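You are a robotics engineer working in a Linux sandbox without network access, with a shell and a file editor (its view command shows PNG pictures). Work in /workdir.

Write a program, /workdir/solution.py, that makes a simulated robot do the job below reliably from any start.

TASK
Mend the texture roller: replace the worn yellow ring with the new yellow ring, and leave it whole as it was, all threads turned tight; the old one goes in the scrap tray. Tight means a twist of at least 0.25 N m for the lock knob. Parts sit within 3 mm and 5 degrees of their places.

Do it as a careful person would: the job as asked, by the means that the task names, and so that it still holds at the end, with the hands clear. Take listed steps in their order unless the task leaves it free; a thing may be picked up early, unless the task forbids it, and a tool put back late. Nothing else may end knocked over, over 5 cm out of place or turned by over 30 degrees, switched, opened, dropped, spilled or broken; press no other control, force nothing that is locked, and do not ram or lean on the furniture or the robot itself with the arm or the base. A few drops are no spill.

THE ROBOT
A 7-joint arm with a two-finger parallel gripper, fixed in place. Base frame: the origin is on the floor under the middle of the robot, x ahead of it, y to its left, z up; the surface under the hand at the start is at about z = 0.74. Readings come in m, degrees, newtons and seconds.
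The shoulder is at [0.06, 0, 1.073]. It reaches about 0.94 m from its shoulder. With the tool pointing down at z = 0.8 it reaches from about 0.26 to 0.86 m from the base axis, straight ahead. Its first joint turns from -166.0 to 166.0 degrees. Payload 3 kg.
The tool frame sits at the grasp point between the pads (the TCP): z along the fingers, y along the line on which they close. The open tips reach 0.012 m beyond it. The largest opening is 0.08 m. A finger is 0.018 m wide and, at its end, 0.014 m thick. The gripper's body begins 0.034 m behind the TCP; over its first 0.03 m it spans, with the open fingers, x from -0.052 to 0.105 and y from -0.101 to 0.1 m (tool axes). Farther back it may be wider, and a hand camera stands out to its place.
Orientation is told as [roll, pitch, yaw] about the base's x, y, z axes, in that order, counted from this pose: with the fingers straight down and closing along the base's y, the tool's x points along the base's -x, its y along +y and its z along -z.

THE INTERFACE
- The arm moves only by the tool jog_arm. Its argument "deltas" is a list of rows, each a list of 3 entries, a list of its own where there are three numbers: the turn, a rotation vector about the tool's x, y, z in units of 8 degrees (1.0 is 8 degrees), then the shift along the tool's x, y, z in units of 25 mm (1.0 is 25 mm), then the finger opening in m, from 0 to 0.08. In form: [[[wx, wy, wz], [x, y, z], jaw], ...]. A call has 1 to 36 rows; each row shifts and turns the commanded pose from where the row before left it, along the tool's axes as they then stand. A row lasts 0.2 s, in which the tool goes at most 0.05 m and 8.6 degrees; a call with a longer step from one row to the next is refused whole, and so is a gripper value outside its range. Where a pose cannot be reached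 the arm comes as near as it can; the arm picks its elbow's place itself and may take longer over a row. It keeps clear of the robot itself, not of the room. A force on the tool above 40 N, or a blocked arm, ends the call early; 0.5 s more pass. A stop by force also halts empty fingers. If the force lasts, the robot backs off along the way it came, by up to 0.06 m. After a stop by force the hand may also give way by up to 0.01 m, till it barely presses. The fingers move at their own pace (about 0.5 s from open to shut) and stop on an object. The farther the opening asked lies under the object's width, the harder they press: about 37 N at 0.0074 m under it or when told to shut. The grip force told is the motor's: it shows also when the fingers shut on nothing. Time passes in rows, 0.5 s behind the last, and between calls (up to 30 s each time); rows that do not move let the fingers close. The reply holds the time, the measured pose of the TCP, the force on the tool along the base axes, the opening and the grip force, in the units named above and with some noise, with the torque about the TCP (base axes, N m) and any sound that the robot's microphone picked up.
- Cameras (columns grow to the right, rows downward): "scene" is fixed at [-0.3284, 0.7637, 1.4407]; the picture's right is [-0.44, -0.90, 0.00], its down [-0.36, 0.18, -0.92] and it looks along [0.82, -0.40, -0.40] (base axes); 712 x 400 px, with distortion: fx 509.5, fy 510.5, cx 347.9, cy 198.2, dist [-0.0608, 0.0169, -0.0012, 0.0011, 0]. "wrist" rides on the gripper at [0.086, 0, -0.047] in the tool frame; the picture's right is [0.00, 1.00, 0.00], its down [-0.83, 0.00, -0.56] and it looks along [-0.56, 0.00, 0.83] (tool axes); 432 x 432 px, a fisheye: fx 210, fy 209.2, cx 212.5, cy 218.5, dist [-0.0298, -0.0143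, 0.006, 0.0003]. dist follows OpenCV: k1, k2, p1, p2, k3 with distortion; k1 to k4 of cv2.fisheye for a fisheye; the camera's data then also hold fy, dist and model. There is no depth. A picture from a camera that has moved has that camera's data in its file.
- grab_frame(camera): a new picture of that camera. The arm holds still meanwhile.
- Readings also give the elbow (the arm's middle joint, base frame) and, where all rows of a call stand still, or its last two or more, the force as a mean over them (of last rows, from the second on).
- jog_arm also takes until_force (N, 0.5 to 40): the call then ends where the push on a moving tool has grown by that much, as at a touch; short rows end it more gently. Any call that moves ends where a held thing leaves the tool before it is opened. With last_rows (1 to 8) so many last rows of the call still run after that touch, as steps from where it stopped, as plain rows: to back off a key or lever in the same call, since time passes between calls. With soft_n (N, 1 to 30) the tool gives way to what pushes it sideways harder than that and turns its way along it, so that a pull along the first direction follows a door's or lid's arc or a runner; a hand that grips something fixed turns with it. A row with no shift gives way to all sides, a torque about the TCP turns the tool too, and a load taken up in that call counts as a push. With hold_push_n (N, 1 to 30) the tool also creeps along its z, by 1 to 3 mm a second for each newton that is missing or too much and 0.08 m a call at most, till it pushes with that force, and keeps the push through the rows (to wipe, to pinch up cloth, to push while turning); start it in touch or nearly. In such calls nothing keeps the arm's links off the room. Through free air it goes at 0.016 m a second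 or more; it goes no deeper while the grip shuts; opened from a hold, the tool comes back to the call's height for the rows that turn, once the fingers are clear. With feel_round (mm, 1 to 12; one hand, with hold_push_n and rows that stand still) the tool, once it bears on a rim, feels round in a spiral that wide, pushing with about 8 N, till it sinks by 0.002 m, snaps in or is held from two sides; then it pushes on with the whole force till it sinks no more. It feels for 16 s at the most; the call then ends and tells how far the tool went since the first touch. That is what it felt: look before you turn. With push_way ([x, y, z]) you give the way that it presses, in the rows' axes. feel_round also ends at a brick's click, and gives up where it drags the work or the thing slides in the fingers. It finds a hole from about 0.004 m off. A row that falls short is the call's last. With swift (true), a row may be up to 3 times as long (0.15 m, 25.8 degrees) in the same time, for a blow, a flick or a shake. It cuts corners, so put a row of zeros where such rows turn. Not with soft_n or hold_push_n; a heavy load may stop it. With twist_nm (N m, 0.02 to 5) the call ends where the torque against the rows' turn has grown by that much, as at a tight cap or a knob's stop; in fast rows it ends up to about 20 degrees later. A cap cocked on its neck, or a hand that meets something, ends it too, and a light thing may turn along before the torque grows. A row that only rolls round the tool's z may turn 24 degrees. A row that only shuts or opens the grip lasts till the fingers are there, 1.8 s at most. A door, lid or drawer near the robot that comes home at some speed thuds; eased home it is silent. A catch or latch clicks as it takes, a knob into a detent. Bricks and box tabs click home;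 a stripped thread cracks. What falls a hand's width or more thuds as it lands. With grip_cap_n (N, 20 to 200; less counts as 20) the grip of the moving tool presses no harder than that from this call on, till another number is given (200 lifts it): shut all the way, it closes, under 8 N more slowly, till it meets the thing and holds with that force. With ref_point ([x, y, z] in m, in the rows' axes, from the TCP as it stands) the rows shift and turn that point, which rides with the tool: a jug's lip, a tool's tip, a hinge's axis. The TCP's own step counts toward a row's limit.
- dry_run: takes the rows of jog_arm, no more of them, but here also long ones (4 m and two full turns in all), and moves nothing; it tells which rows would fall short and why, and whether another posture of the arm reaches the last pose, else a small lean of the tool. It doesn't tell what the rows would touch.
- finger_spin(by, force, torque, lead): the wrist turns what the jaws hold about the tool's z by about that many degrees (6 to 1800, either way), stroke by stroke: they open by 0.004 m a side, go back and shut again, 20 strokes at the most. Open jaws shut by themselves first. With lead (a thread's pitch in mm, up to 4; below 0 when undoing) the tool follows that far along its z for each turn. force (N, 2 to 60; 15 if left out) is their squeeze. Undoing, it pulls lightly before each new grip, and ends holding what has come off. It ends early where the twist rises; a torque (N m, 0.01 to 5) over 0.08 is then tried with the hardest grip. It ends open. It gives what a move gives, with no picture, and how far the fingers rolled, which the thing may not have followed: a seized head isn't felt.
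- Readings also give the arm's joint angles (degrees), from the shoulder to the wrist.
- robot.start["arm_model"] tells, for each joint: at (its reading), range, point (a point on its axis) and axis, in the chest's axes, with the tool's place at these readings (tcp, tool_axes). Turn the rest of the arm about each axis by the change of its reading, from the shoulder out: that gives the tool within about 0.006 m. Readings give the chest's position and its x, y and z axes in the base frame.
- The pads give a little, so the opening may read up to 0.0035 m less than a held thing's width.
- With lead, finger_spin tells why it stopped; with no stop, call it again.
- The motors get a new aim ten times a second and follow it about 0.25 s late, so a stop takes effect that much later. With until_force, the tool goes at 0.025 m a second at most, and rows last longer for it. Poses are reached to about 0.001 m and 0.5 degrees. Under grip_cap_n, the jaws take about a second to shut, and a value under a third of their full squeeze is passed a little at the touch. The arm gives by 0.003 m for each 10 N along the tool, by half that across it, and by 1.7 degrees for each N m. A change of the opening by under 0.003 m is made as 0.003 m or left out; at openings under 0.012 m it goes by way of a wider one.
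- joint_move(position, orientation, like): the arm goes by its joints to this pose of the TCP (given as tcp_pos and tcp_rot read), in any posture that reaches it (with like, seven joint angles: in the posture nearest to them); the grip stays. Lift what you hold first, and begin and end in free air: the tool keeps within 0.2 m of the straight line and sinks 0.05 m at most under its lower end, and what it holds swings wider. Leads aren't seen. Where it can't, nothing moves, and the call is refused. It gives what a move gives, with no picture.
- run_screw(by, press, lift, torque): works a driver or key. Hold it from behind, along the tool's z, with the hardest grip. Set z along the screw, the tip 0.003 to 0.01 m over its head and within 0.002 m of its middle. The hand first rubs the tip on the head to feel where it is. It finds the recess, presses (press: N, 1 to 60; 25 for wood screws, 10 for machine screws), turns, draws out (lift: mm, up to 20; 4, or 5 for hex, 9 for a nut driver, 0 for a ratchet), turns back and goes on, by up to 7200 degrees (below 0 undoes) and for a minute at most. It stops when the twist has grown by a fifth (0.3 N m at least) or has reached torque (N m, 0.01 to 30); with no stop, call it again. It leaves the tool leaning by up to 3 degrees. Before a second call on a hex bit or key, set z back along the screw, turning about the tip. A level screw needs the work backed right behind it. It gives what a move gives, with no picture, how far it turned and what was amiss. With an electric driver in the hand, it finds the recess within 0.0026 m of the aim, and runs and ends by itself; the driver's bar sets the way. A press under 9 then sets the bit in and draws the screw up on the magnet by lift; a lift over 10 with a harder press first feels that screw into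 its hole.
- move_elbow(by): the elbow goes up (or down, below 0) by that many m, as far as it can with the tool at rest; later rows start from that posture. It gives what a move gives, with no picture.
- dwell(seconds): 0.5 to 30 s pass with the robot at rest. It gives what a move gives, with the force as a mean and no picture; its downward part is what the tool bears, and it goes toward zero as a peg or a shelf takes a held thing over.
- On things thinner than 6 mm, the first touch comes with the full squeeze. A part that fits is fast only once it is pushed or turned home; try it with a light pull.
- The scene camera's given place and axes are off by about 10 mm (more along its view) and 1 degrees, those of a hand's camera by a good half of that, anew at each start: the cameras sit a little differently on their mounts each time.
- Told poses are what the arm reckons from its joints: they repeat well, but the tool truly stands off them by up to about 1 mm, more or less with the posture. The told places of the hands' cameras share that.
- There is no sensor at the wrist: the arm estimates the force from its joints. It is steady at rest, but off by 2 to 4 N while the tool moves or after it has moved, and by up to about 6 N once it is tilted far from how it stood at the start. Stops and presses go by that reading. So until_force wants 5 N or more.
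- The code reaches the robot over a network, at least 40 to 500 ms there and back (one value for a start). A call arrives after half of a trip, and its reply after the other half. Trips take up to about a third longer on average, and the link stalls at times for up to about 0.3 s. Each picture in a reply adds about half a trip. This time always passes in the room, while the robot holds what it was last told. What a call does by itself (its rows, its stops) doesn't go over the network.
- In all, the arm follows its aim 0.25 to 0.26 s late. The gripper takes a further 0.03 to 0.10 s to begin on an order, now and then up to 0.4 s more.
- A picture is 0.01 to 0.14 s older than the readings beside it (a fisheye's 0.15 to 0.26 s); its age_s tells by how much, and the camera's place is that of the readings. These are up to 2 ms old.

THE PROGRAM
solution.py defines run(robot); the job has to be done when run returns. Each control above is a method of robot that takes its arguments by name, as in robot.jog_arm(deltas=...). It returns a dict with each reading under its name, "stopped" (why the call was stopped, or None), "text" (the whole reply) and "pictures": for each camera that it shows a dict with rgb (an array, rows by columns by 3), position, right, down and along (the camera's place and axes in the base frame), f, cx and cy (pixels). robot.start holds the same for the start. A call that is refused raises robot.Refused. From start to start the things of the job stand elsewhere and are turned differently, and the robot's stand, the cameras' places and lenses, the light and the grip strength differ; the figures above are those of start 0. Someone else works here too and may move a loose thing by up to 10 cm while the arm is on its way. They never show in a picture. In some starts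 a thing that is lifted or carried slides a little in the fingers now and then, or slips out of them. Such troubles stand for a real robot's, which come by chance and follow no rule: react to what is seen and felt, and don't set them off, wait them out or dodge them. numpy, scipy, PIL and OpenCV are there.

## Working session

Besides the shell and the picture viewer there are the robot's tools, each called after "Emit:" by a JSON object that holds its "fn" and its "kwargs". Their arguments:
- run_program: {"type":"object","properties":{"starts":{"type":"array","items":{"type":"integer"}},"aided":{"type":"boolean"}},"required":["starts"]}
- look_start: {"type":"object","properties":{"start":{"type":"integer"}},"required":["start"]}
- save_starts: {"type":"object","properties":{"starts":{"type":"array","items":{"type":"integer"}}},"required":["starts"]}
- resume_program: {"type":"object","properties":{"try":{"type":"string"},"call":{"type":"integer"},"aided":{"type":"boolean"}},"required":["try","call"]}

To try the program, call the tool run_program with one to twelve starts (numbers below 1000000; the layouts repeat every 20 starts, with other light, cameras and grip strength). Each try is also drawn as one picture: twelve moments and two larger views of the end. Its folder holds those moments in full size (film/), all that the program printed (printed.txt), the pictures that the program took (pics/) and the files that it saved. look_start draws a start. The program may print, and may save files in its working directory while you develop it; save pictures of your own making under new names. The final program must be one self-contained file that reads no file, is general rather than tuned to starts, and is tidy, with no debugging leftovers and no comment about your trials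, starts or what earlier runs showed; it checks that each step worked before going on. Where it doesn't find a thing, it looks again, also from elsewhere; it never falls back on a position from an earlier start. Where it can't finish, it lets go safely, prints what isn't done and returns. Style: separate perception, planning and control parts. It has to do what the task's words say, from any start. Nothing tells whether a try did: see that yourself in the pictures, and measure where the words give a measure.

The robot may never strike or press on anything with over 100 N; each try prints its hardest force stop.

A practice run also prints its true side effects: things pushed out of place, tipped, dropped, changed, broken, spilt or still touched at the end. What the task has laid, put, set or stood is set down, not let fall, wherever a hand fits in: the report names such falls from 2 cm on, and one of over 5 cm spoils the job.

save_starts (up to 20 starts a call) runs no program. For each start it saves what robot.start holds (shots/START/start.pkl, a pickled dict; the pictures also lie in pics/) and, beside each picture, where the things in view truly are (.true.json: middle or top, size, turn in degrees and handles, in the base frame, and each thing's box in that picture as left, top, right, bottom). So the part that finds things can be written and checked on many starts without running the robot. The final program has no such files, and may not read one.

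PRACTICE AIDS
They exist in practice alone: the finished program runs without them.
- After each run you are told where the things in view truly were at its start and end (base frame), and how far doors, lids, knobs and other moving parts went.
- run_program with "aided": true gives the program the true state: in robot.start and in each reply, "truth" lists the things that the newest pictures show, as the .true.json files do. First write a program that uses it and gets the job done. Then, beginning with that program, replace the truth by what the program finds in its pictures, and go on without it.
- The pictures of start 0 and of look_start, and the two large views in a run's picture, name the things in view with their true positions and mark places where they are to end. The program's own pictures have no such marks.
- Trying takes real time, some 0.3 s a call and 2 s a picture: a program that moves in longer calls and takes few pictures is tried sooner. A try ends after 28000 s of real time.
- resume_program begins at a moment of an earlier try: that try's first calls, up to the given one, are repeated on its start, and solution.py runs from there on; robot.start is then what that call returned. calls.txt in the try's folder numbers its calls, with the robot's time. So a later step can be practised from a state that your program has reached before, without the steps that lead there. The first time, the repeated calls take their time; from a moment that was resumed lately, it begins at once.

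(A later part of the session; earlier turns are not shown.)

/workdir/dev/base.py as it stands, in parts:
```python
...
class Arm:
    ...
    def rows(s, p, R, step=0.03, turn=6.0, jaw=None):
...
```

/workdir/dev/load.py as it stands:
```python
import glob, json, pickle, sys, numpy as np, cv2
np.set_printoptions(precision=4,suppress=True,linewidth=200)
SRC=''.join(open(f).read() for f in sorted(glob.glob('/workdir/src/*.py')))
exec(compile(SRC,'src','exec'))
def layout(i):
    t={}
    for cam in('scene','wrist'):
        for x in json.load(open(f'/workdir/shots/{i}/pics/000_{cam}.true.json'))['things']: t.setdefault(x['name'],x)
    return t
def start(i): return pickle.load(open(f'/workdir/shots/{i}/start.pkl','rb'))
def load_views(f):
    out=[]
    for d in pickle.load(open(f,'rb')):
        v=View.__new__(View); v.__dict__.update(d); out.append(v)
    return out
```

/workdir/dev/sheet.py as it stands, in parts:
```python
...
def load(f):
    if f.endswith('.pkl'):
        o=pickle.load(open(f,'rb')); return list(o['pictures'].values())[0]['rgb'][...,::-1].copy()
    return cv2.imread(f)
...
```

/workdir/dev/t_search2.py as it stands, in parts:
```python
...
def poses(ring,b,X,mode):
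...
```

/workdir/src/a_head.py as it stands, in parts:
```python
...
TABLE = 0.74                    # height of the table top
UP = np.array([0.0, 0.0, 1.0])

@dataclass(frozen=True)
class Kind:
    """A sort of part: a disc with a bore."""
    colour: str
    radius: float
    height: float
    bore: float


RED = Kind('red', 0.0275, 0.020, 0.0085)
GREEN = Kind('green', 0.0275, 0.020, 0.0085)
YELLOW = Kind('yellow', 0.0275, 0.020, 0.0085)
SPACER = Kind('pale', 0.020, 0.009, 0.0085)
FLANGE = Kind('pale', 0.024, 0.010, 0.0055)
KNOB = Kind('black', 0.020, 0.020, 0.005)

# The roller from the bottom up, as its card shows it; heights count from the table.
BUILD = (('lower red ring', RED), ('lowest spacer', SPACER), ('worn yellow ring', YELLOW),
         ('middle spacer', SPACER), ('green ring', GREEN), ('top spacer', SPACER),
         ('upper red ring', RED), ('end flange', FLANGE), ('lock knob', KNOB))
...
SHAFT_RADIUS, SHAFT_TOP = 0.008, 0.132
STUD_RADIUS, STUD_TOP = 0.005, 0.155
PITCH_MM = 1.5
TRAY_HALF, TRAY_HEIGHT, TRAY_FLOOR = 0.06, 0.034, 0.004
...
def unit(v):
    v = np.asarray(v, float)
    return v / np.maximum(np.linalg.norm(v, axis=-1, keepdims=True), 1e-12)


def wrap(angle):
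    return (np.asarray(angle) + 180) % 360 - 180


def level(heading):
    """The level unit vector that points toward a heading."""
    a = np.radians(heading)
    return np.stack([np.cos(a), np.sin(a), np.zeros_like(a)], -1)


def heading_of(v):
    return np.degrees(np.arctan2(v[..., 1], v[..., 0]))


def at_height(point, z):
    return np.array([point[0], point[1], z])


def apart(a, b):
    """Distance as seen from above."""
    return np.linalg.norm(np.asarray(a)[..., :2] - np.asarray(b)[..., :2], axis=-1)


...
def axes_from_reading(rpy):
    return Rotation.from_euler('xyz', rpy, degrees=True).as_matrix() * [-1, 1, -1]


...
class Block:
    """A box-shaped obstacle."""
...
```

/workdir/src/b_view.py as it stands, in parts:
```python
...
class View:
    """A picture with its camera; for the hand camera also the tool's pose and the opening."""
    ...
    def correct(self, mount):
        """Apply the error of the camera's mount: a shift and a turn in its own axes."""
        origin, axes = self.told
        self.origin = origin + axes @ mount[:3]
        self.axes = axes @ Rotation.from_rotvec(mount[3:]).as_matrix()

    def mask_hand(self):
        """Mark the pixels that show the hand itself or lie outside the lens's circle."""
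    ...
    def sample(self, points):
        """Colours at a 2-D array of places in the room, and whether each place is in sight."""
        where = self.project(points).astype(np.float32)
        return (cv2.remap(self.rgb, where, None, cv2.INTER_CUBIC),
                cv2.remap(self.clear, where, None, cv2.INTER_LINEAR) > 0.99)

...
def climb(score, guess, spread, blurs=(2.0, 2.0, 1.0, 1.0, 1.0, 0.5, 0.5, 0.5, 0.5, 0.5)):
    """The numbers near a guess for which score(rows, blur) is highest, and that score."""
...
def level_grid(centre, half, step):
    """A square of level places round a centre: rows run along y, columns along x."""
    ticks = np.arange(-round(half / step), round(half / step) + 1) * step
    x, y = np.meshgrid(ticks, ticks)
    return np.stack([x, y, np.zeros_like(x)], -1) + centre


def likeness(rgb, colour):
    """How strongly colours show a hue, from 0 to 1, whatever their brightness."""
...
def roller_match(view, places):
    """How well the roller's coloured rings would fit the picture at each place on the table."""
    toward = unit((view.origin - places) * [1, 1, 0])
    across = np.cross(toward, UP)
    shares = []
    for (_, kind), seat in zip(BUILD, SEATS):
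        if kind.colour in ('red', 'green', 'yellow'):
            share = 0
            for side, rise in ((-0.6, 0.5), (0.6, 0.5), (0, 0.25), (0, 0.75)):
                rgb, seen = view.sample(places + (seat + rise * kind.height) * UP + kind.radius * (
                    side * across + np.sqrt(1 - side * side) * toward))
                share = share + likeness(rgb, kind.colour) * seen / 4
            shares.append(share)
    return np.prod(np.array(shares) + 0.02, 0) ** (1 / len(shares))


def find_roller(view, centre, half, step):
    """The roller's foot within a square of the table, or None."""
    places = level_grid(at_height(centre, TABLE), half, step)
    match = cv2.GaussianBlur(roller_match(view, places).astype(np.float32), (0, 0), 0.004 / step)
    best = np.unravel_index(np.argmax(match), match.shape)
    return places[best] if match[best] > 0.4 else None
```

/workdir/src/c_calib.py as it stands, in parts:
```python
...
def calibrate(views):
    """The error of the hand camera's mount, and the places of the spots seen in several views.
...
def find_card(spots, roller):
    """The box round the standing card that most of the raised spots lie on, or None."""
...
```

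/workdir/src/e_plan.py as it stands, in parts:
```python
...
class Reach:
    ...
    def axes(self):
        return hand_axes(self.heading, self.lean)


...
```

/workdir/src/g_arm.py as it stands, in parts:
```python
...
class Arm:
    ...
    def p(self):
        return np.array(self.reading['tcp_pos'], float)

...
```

Emit:
{"fn": "run_program", "kwargs": {"starts": [9,15,18,4], "aided": true}}

```text
start 9: the program ran to its end; ended at 26 s after 14 calls; force stops 0; side effects: none; picture: runs/007_start9/film.png
truly, at the start (base frame, m): red ring middle [0.569, 0.428, 0.776], turned -45.0 degrees; white spacer middle [0.569, 0.428, 0.79], turned -45.0 degrees; new yellow ring middle [0.683, 0.363, 0.75], turned 106.0 degrees; white spacer middle [0.569, 0.428, 0.819], turned -45.0 degrees; green ring middle [0.569, 0.428, 0.834], turned -45.0 degrees; white spacer middle [0.569, 0.428, 0.848], turned -45.0 degrees; red ring middle [0.569, 0.428, 0.863], turned -45.0 degrees; end flange middle [0.569, 0.428, 0.878], turned -45.0 degrees; lock knob middle [0.569, 0.428, 0.893], turned -45.0 degrees; worn yellow ring middle [0.569, 0.428, 0.805], turned -45.0 degrees; scrap tray top [0.4, 0.64, 0.744], turned -45.0 degrees
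truly, at the end (base frame, m): red ring middle [0.569, 0.428, 0.776], turned -45.0 degrees; white spacer middle [0.569, 0.428, 0.79], turned -45.0 degrees; new yellow ring middle [0.683, 0.363, 0.75], turned 106.0 degrees; white spacer middle [0.569, 0.428, 0.819], turned -45.0 degrees; green ring middle [0.569, 0.428, 0.834], turned -45.0 degrees; white spacer middle [0.569, 0.428, 0.848], turned -45.0 degrees; red ring middle [0.569, 0.428, 0.863], turned -45.0 degrees; end flange middle [0.569, 0.428, 0.878], turned -45.0 degrees; lock knob middle [0.569, 0.428, 0.893], turned -45.0 degrees; worn yellow ring middle [0.569, 0.428, 0.805], turned -45.0 degrees; scrap tray top [0.4, 0.64, 0.744], turned -45.0 degrees; leaflet middle [0.757, 0.664, 0.873], turned -55.0 degrees; scrap tray middle [0.4, 0.64, 0.757], turned -45.0 degrees

start 15: the program ran to its end; ended at 23 s after 14 calls; force stops 0; side effects: none; picture: runs/007_start15/film.png
truly, at the start (base frame, m): red ring middle [0.322, -0.746, 0.776], turned -135.0 degrees; white spacer middle [0.322, -0.746, 0.79], turned -135.0 degrees; new yellow ring middle [0.448, -0.79, 0.75], turned -4.0 degrees; white spacer middle [0.322, -0.746, 0.819], turned -135.0 degrees; green ring middle [0.322, -0.746, 0.834], turned -135.0 degrees; white spacer middle [0.322, -0.746, 0.848], turned -135.0 degrees; red ring middle [0.322, -0.746, 0.863], turned -135.0 degrees; end flange middle [0.322, -0.746, 0.878], turned -135.0 degrees; lock knob middle [0.322, -0.746, 0.893], turned -135.0 degrees; worn yellow ring middle [0.322, -0.746, 0.805], turned -135.0 degrees; scrap tray top [0.534, -0.576, 0.744], turned -135.0 degrees
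truly, at the end (base frame, m): red ring middle [0.322, -0.746, 0.776], turned -135.0 degrees; white spacer middle [0.322, -0.746, 0.79], turned -135.0 degrees; new yellow ring middle [0.448, -0.79, 0.75], turned -4.0 degrees; white spacer middle [0.322, -0.746, 0.819], turned -135.0 degrees; green ring middle [0.322, -0.746, 0.834], turned -135.0 degrees; white spacer middle [0.322, -0.746, 0.848], turned -135.0 degrees; red ring middle [0.322, -0.746, 0.863], turned -135.0 degrees; end flange middle [0.322, -0.746, 0.878], turned -135.0 degrees; lock knob middle [0.322, -0.746, 0.893], turned -135.0 degrees; worn yellow ring middle [0.322, -0.746, 0.805], turned -135.0 degrees; scrap tray top [0.534, -0.576, 0.744], turned -135.0 degrees; scrap tray middle [0.534, -0.576, 0.757], turned -135.0 degrees

start 18: the program ran to its end; ended at 24 s after 14 calls; force stops 0; side effects: none; picture: runs/007_start18/film.png
truly, at the start (base frame, m): red ring middle [0.655, 0.05, 0.776], turned -90.0 degrees; white spacer middle [0.655, 0.05, 0.79], turned -90.0 degrees; new yellow ring middle [0.819, -0.015, 0.75], turned 102.0 degrees; white spacer middle [0.655, 0.05, 0.819], turned -90.0 degrees; green ring middle [0.655, 0.05, 0.834], turned -90.0 degrees; white spacer middle [0.655, 0.05, 0.848], turned -90.0 degrees; red ring middle [0.655, 0.05, 0.863], turned -90.0 degrees; end flange middle [0.655, 0.05, 0.878], turned -90.0 degrees; lock knob middle [0.655, 0.05, 0.893], turned -90.0 degrees; worn yellow ring middle [0.655, 0.05, 0.805], turned -90.0 degrees; scrap tray top [0.685, 0.32, 0.744], turned -90.0 degrees
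truly, at the end (base frame, m): red ring middle [0.655, 0.05, 0.776], turned -90.0 degrees; white spacer middle [0.655, 0.05, 0.79], turned -90.0 degrees; new yellow ring middle [0.819, -0.015, 0.75], turned 102.0 degrees; white spacer middle [0.655, 0.05, 0.819], turned -90.0 degrees; green ring middle [0.655, 0.05, 0.834], turned -90.0 degrees; white spacer middle [0.655, 0.05, 0.848], turned -90.0 degrees; red ring middle [0.655, 0.05, 0.863], turned -90.0 degrees; end flange middle [0.655, 0.05, 0.878], turned -90.0 degrees; lock knob middle [0.655, 0.05, 0.893], turned -90.0 degrees; worn yellow ring middle [0.655, 0.05, 0.805], turned -90.0 degrees; scrap tray top [0.685, 0.32, 0.744], turned -90.0 degrees

start 4: the program ran to its end; ended at 24 s after 14 calls; force stops 0; side effects: none; picture: runs/007_start4/film.png
truly, at the start (base frame, m): red ring middle [0.322, -0.534, 0.776], turned -135.0 degrees; white spacer middle [0.322, -0.534, 0.79], turned -135.0 degrees; new yellow ring middle [0.368, -0.654, 0.75], turned 145.0 degrees; white spacer middle [0.322, -0.534, 0.819], turned -135.0 degrees; green ring middle [0.322, -0.534, 0.834], turned -135.0 degrees; white spacer middle [0.322, -0.534, 0.848], turned -135.0 degrees; red ring middle [0.322, -0.534, 0.863], turned -135.0 degrees; end flange middle [0.322, -0.534, 0.878], turned -135.0 degrees; lock knob middle [0.322, -0.534, 0.893], turned -135.0 degrees; worn yellow ring middle [0.322, -0.534, 0.805], turned -135.0 degrees; scrap tray top [0.534, -0.364, 0.744], turned -135.0 degrees
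truly, at the end (base frame, m): red ring middle [0.322, -0.534, 0.776], turned -135.0 degrees; white spacer middle [0.322, -0.534, 0.79], turned -135.0 degrees; new yellow ring middle [0.368, -0.654, 0.75], turned 145.0 degrees; white spacer middle [0.322, -0.534, 0.819], turned -135.0 degrees; green ring middle [0.322, -0.534, 0.834], turned -135.0 degrees; white spacer middle [0.322, -0.534, 0.848], turned -135.0 degrees; red ring middle [0.322, -0.534, 0.863], turned -135.0 degrees; end flange middle [0.322, -0.534, 0.878], turned -135.0 degrees; lock knob middle [0.322, -0.534, 0.893], turned -135.0 degrees; worn yellow ring middle [0.322, -0.534, 0.805], turned -135.0 degrees; scrap tray top [0.534, -0.364, 0.744], turned -135.0 degrees; scrap tray middle [0.534, -0.364, 0.757], turned -135.0 degrees
```

```bash
cd /workdir && cat >> dev/load.py <<'E'
SURV={s:f'/workdir/runs/00{6 if s in (0,5,10,13) else 7}_start{s}/views.pkl' for s in (0,5,10,13,9,15,18,4)}
def calibrated(s):
    import os
    V=load_views(SURV[s]); f=f'/workdir/dev/cal{s}.pkl'
    for v in V: v._edges={}
    if not os.path.exists(f): pickle.dump(calibrate(V),open(f,'wb'))
    m,P=pickle.load(open(f,'rb'))
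    for v in V: v.correct(m); v.mask_hand()
    return V,m,P
def snap(run,i,m):
    o=pickle.load(open(glob.glob(f'/workdir/runs/{run}/snap_{i:03d}_*.pkl')[0],'rb')); s=start(9)
    R=axes_from_reading(s['tcp_rot']); oo,A=View(s['pictures']['wrist']).told
    v=View(o['pictures']['wrist'],(R.T@(oo-s['tcp_pos']),R.T@A),o['state']['width']); v.correct(m); v.mask_hand(); return v,o
E
cat > dev/t7.py <<'E'
exec(open('/workdir/dev/load.py').read())
for s in SURV:
    V,m,P=calibrated(s); t=layout(s); c=np.array(t['lock knob']['centre']); card=find_card(P,c)
    F=Rotation.from_euler('z',t['lock knob']['yaw'],degrees=True).as_matrix()
    print(s,(m[:3]*1e3).round(2),np.degrees(m[3:]).round(2),'card',card.centre.round(3),((card.centre-c)@F)[:2].round(3),'yaw %.1f lean %.1f'%(wrap(heading_of(card.axes[:,0])-t['lock knob']['yaw']),np.degrees(np.arcsin(abs(card.axes[2,2])))),card.half[0].round(3))
V,m,P=calibrated(9); ims=[]
c=np.array([0.5692,0.4278,0])
def ortho(v,ctr,z):
    rgb,seen=v.sample(level_grid(at_height(ctr,z),0.036,0.00016)); im=np.uint8(np.clip(rgb[...,::-1],0,255)); im[~seen]//=2
    for r in (0.005,0.0085,0.02,0.024,0.0275):
        for a in range(0,360,10): cv2.circle(im,(int(225.5+r/0.00016*np.cos(np.radians(a))),int(225.5+r/0.00016*np.sin(np.radians(a)))),1,(255,0,255),-1)
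    return im
ims.append(ortho(V[6],c,0.903)); ims.append(ortho(V[3],c,0.903))
for i,z in ((2,0.883),(10,0.873),(18,0.853),(26,0.844),(42,0.815)): ims.append(ortho(snap('005_start9',i,m)[0],c,z))
ims.append(ortho(snap('005_start9',7,m)[0],[0.6835,0.3635],0.76))
cv2.imwrite('view/z.png',np.vstack([np.hstack(ims[:4]),np.hstack(ims[4:])]))
E
python3 dev/t7.py
```

```text
0 [ 0.09  2.16 -9.69] [ 0.06 -0.15 -0.22] card [1.05  0.494 0.87 ] [-0.006  0.387] yaw -1.1 lean 29.2 0.229
5 [ 2.61  2.31 -8.04] [-0.35  1.04  0.45] card [0.456 0.944 0.87 ] [0.106 0.289] yaw -170.1 lean 28.6 0.236
10 [1.16 3.79 6.4 ] [0.15 0.02 0.16] card [0.188 1.011 0.869] [-0.112  0.306] yaw 6.2 lean 29.6 0.229
13 [3.63 5.71 1.82] [-0.27  0.5   0.27] card [0.313 0.939 0.868] [0.013 0.284] yaw 13.0 lean 30.6 0.23
9 [ 0.54 -0.51  3.14] [0.13 0.09 0.09] card [0.744 0.637 0.869] [-0.024  0.272] yaw 170.0 lean 29.9 0.245
15 [ 0.71  6.78 -6.32] [ 0.39 -0.03  0.53] card [ 0.616 -0.936  0.87 ] [-0.073  0.342] yaw 10.6 lean 29.0 0.237
18 [-1.45  2.45 -2.69] [0.01 0.29 0.42] card [1.016 0.024 0.869] [0.026 0.361] yaw 0.3 lean 29.4 0.231
4 [ 2.57 -0.84 -5.63] [-0.18  0.23 -0.39] card [ 0.559 -0.809  0.868] [0.027 0.362] yaw 166.5 lean 30.2 0.244
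```

View /workdir/view/z.png

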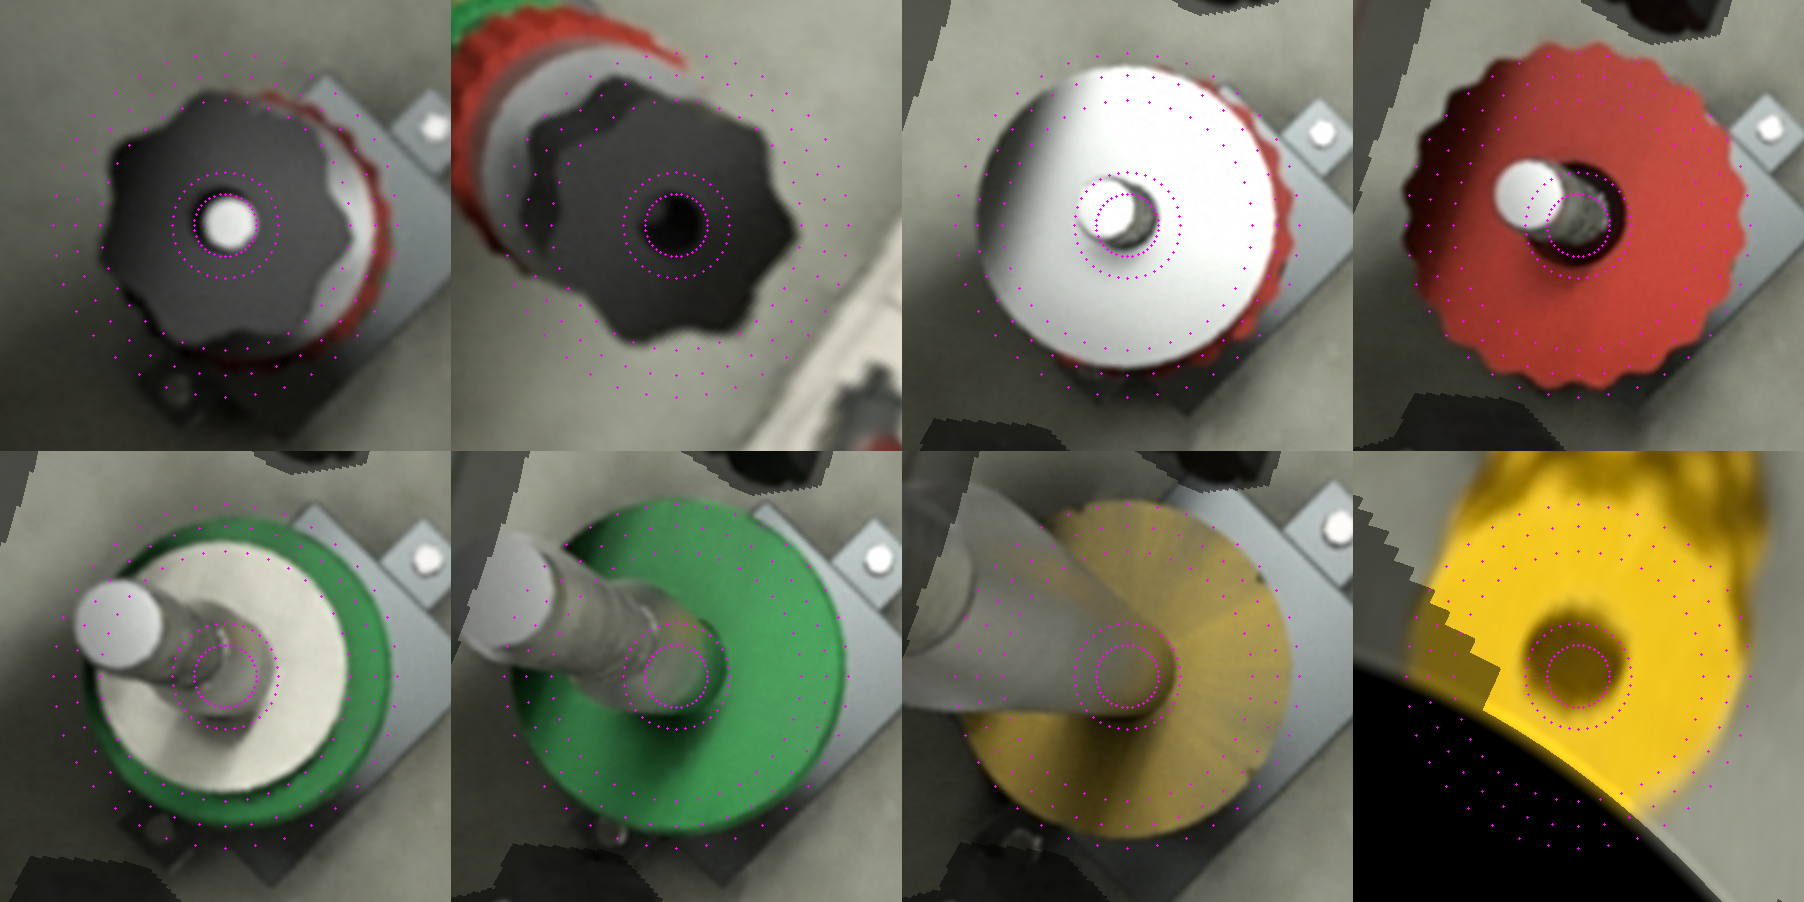

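```bash
cd /workdir && python3 - <<'E'
s=open('src/a_head.py').read()
a=s.index("@dataclass(frozen=True)\nclass Kind"); b=s.index("# The roller from the bottom up")
s=s[:a]+'''@dataclass(frozen=True)
class Kind:
    """A sort of part: a disc with a bore. A ribbed or lobed rim shows at its mean radius."""
    colour: str
    radius: float
    rim: float
    bore: float
    height: float


RED = Kind('red', 0.0275, 0.0269, 0.0083, 0.020)
GREEN = Kind('green', 0.0275, 0.0268, 0.0083, 0.020)
YELLOW = Kind('yellow', 0.0275, 0.0265, 0.0083, 0.020)
SPACER = Kind('pale', 0.020, 0.020, 0.0083, 0.009)
FLANGE = Kind('metal', 0.024, 0.024, 0.0053, 0.010)
KNOB = Kind('black', 0.020, 0.0191, 0.0053, 0.020)
HUES = ('red', 'green', 'yellow')

'''+s[b:]
s=s.replace("STUD_RADIUS, STUD_TOP = 0.005, 0.155","STUD_FACE, STUD_TOP = 0.0044, 0.155")
open('src/a_head.py','w').write(s)
s=open('src/b_view.py').read()
s=s.replace("if kind.colour in ('red', 'green', 'yellow'):","if kind.colour in HUES:")
open('src/b_view.py','w').write(s)
E
cat > src/d_find.py <<'E'

@dataclass
class Pose:
    """Where a part is: its middle and the direction of its bore."""
    centre: np.ndarray
    axis: np.ndarray

    @property
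    def tilt(self):
        return np.degrees(np.arccos(min(1.0, abs(self.axis[2]))))


def circle(axes, toward, count):
    """Radial and tangent directions round axes, beginning on the side of `toward`."""
    side = unit(np.cross(axes, toward + [1e-7, 2e-7, 0]))[:, None]
    front = np.cross(side, axes[:, None])
    angle = (np.arange(count)[:, None] + 0.5) * 2 * np.pi / count
    return np.cos(angle) * front + np.sin(angle) * side, np.cos(angle) * side - np.sin(angle) * front


def disc_support(view, kind, centres, axes, blur, count=40):
    """How well the outline of a part shows in a picture, for rows of poses."""
    toward = view.origin - centres
    facing = axes * np.sign((toward * axes).sum(-1, keepdims=True) + 1e-12)
    radial, tangent = circle(facing, toward, count)
    near, far = (centres[:, None] + side * kind.height / 2 * facing[:, None] for side in (1, -1))
    wall_shows = (radial * toward[:, None]).sum(-1) > kind.rim
    whole = np.ones(wall_shows.shape)
    return view.support(
        np.concatenate([near + kind.rim * radial, near + kind.bore * radial[:, ::2],
                        far + kind.rim * radial], 1),
        np.concatenate([tangent, tangent[:, ::2], tangent], 1),
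        np.concatenate([np.where(wall_shows, 0.5, 1), whole[:, ::2], wall_shows], 1), blur)


def fit_disc(views, kind, pose, shift, rise=0.0, tilt=0.0):
    """The pose near a given one that suits the pictures best, and how well it does."""
    sideways = circle(pose.axis[None], np.ones((1, 3)), 4)[0][0, :2]

    def axes_of(rows):
        return unit(pose.axis + rows[..., 3:] @ sideways)

    def score(rows, blur):
        return np.mean([disc_support(view, kind, rows[:, :3], axes_of(rows), blur) for view in views], 0)

    best, support = climb(score, np.r_[pose.centre, 0, 0], [shift, shift, rise, tilt, tilt])
    return Pose(best[:3], axes_of(best)), support


def face_colours(view, kind, pose, radii):
    """The colours in sight on circles in the plane of a part's near face."""
    toward = (view.origin - pose.centre)[None]
    face = pose.centre + np.sign(toward @ pose.axis) * kind.height / 2 * pose.axis
    rgb, seen = view.sample(face + np.array(radii)[:, None, None] * circle(pose.axis[None], toward, 24)[0])
    return rgb[seen]


def looks_like(view, kind, pose):
    """Whether the colours at a pose are those of a sort of part."""
    face = face_colours(view, kind, pose, kind.bore + np.array([0.35, 0.65]) * (kind.rim - kind.bore))
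    around = face_colours(view, kind, pose, [kind.radius + 0.008])
    if len(face) < 20 or len(around) < 6:
        return False
    hues = {hue: likeness(face, hue).mean() for hue in HUES}
    if kind.colour in HUES:
        return hues[kind.colour] > 0.4 and hues[kind.colour] == max(hues.values())
    brightness = np.median(face.mean(-1)) / np.median(around.mean(-1))
    return max(hues.values()) < 0.3 and {'black': brightness < 0.85, 'pale': brightness > 0.9,
                                         'metal': True}[kind.colour]


def peaks(scores, least, spacing, count):
    """Indices of the highest local peaks of a 2-D array."""
    top = (scores == cv2.dilate(scores, np.ones((spacing, spacing)))) & (scores > least)
    return sorted(map(tuple, np.argwhere(top)), key=lambda index: -scores[index])[:count]


def find_lying(view, kind, centre, half):
    """Parts of a sort that lie flat within a square round a place: (pose, support), best first."""
    places = level_grid(centre, half, 0.003)
    scores = np.array([disc_support(view, kind, row, np.tile(UP, (len(row), 1)), 1.5, 20)
                       for row in places], np.float32)
    fits = [fit_disc([view], kind, Pose(places[index], UP), 0.0015)
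            for index in peaks(scores, 0.08, 9, 10)]
    return sorted(((pose, support) for pose, support in fits
                   if support > SURE and looks_like(view, kind, pose)), key=lambda fit: -fit[1])


SURE = 0.25                     # the support from which an outline counts as seen


def find_stud(view, axis):
    """The spindle's place, from the end of its stud, or None."""
    radial, tangent = circle(UP[None], np.ones((1, 3)), 32)

    def score(rows, blur):
        return view.support(rows[:, None] + STUD_FACE * radial, tangent, np.ones(32), blur)

    best, support = climb(score, at_height(axis, TABLE + STUD_TOP), [0.0012, 0.0012, 0])
    return at_height(best, TABLE) if support > 0.35 and apart(best, axis) < 0.004 else None


@dataclass
class Tray:
    centre: np.ndarray
    heading: float

    def walls(self):
        return [Block(self.centre + (TRAY_HALF - 0.002) * level(turn) + TRAY_HEIGHT / 2 * UP,
                      np.stack([level(turn), level(turn + 90), UP], 1),
                      np.array([0.003, TRAY_HALF, TRAY_HEIGHT / 2]))
                for turn in self.heading + np.arange(0, 360, 90)]


def find_tray(views, centre, half):
    """The red tray within a square round a place, or None."""
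    step = 0.004
    places = level_grid(at_height(centre, TABLE + TRAY_HEIGHT / 2), half + TRAY_HALF, step)
    samples = [view.sample(places) for view in views]
    red = sum(likeness(rgb, 'red') * seen for rgb, seen in samples) / np.maximum(
        sum(seen for _, seen in samples), 1)
    cover = cv2.blur(np.float32(red), (int(1.9 * TRAY_HALF / step) | 1,) * 2)
    index = np.unravel_index(np.argmax(cover), cover.shape)
    if cover[index] < 0.45:
        return None
    sides, spans = np.repeat(np.arange(0, 360, 90), 14), np.tile(np.linspace(-0.8, 0.8, 14), 4)

    def score(rows, blur):
        out, along = (level(rows[:, 2:] + sides + turn) for turn in (0, 90))
        rim = (np.c_[rows[:, :2], np.full(len(rows), TABLE + TRAY_HEIGHT)][:, None]
               + TRAY_HALF * (out + spans[:, None] * along))
        return np.mean([view.support(rim, along, np.ones(len(sides)), blur) for view in views], 0)

    best, support = max((climb(score, np.r_[places[index][:2], turn], [0.005, 0.005, 8])
                         for turn in (0, 30, 60)), key=lambda fit: fit[1])
    return Tray(at_height(best, TABLE), best[2]) if support > 0.2 else None


def bare_table(views, centre, half):
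    """Places round the roller, with the room that the bare table leaves round each.

    The table is the plain area that joins the roller's foot in most of the pictures.
    """
    step = 0.004
    places = level_grid(at_height(centre, TABLE), half, step)
    near = np.abs(apart(places, centre) - 0.12) < 0.03
    votes, voters = np.zeros((2,) + near.shape)
    for view in views:
        rgb, seen = view.sample(places)
        shade = cv2.GaussianBlur(np.log(np.abs(rgb) + 15), (0, 0), 0.8)
        slope = np.hypot(*np.gradient(shade, axis=(0, 1))).max(-1)
        count, areas = cv2.connectedComponents(np.uint8(seen & (slope < 0.045)), connectivity=4)
        sizes = np.bincount(areas[near], minlength=count)
        votes += (areas > 0) & (sizes[areas] > 0.1 * near.sum())
        voters += seen
    bare = np.pad(np.uint8((votes >= 2) & (votes >= 0.4 * voters)), 1)
    return places, cv2.distanceTransform(bare, cv2.DIST_L2, 5)[1:-1, 1:-1] * step

E
cat > dev/t8.py <<'E'
exec(open('/workdir/dev/load.py').read())
import time
ims=[]
for s in SURV:
    V,m,P=calibrated(s); t=layout(s); c=np.array(t['lock knob']['centre']); t0=time.time()
    c0=find_roller(V[7],c,0.1,0.002); k,q=fit_disc(V[2:6],KNOB,Pose(at_height(c0,0.893),UP),0.003,0.001)
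    k2,q2=fit_disc([V[6]],KNOB,k,0.001); st=find_stud(V[6],k.centre)
    tr=find_tray([V[1],V[3],V[5],V[7]],c,0.45); t1=time.time()
    print(s,'coarse',((c0-c)[:2]*1e3).round(0),'knob',((k.centre-c)*1e3).round(1),'%.2f'%q,'lean',((k2.centre-c)[:2]*1e3).round(1),'%.2f'%q2,'stud',st is not None and ((st-c)[:2]*1e3).round(1),'tray',((tr.centre-t['scrap tray']['top'])[:2]*1e3).round(1),round((tr.heading-t['scrap tray']['yaw']+45)%90-45,1),'%.1fs'%(t1-t0))
    ring=np.array(t['new yellow ring']['centre']) if s!=13 else np.array([0.406,0.733,0.75])
    print('    ring',[[(int(round(1e3*apart(p.centre,ring))),round(q,2)) for p,q in find_lying(v,YELLOW,at_height(c,0.75),0.42)] for v in V[1:]],'%.1fs'%(time.time()-t1))
    G,room=bare_table(V[1:],c,0.4); rgb,_=V[7].sample(G); im=np.uint8(np.clip(rgb[...,::-1],0,255)); im[room==0]//=3; im[(room>0.06)&(room<0.065)]=(255,0,255); ims.append(cv2.resize(im,None,fx=1.6,fy=1.6))
cv2.imwrite('view/z.png',np.vstack([np.hstack(ims[:4]),np.hstack(ims[4:])]))
E
python3 dev/t8.py
```

```text
Traceback (most recent call last):
  File "/workdir/dev/t8.py", line 6, in <module>
    c0=find_roller(V[7],c,0.1,0.002); k,q=fit_disc(V[2:6],KNOB,Pose(at_height(c0,0.893),UP),0.003,0.001)
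                                                                    ~~~~~~~~~^^^^^^^^^^
  File "src", line 85, in at_height
TypeError: 'NoneType' object is not subscriptable
```

View /workdir/view/z.png

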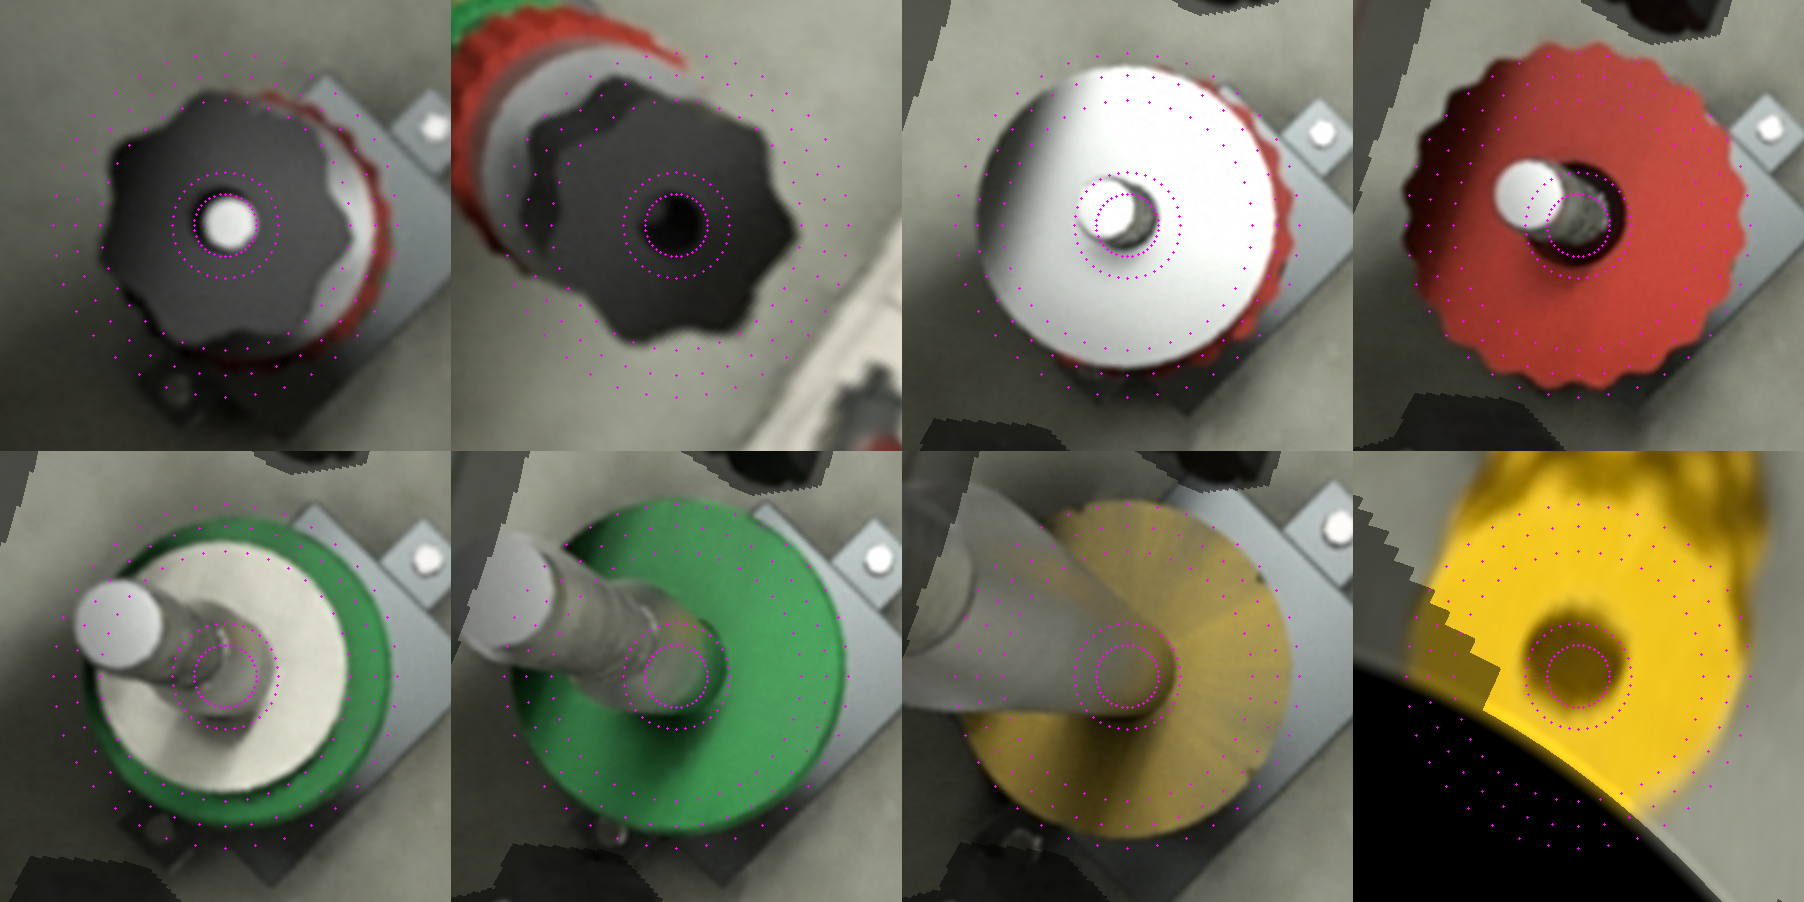

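```bash
cd /workdir && sed -i 's/c0=find_roller(V\[7\]/c0=find_roller(V[1]/' dev/t8.py && python3 dev/t8.py
```

```text
0 coarse [2. 2.] knob [ 0.4 -0.8 -0.1] 0.29 lean [-0.9 -0.8] 0.26 stud [-0.3  0.4] tray [ 1.1 -4.9] 0.3 2.2s
    ring [[(1, 0.66)], [(1, 0.67)], [(1, 0.7)], [(1, 0.7)], [(2, 0.69)], [(1, 0.69)], [(1, 0.67)]] 15.0s
5 coarse [2. 2.] knob [-0.5  0.5  0.5] 0.28 lean [-1.6  0.4] 0.24 stud [-0.7  0.5] tray [ 1.5 -1.3] -0.6 1.9s
    ring [[(0, 0.59)], [(1, 0.63)], [(1, 0.56)], [(2, 0.67)], [(2, 0.68)], [(1, 0.68)], [(1, 0.65)]] 13.7s
10 coarse [0. 4.] knob [-1.3  0.6  0.5] 0.28 lean [-1.3  0. ] 0.28 stud [-1.8  0.3] tray [-2.9 -0.9] -0.9 1.5s
    ring [[], [(1, 0.7)], [(2, 0.29)], [(1, 0.68)], [(1, 0.65)], [(2, 0.66)], [(0, 0.64)]] 15.0s
13 coarse [2. 2.] knob [-0.9  0.8  0.4] 0.28 lean [-0.5 -2.4] 0.25 stud [-1.6  0.4] tray [ 1.3 -0.9] -0.1 1.9s
    ring [[(2, 0.64)], [(0, 0.7)], [(1, 0.64)], [(0, 0.67)], [(1, 0.61)], [(1, 0.66)], [(1, 0.62)]] 17.2s
9 coarse [2. 0.] knob [-0.7 -0.7  0. ] 0.32 lean [ 0.2 -1.9] 0.29 stud [-0.5 -1.2] tray [-0.3 -2.4] -0.1 1.9s
    ring [[(2, 0.63)], [(2, 0.38)], [(2, 0.69)], [(1, 0.67)], [(2, 0.65)], [(1, 0.63)], [(1, 0.65)]] 14.5s
15 coarse [ 2. -2.] knob [ 0.2 -0.  -0.6] 0.31 lean [-0.6 -0.3] 0.24 stud [ 0.5 -0.9] tray [1.4 2.5] -0.5 1.5s
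    ring [[(1, 0.65)], [(1, 0.64)], [(0, 0.69)], [(1, 0.71)], [(2, 0.69)], [(2, 0.68)], [(2, 0.68)]] 13.1s
18 coarse [2. 0.] knob [-0.3 -0.5  0.1] 0.29 lean [-0.9 -1.6] 0.24 stud [-0.5 -0.9] tray [ 0.5 -1.8] -0.4 1.9s
    ring [[(1, 0.64)], [(0, 0.68)], [(1, 0.67)], [(1, 0.69)], [(0, 0.65)], [(0, 0.67)], [(0, 0.65)]] 13.1s
4 coarse [0. 0.] knob [-0.2  0.8 -0.6] 0.33 lean [-0.3  1.5] 0.28 stud [0.2 1.4] tray [-2.9  0.4] -0.4 1.6s
    ring [[], [(1, 0.71)], [], [(1, 0.72)], [(1, 0.76)], [(1, 0.69)], [(1, 0.7)]] 13.5s
```

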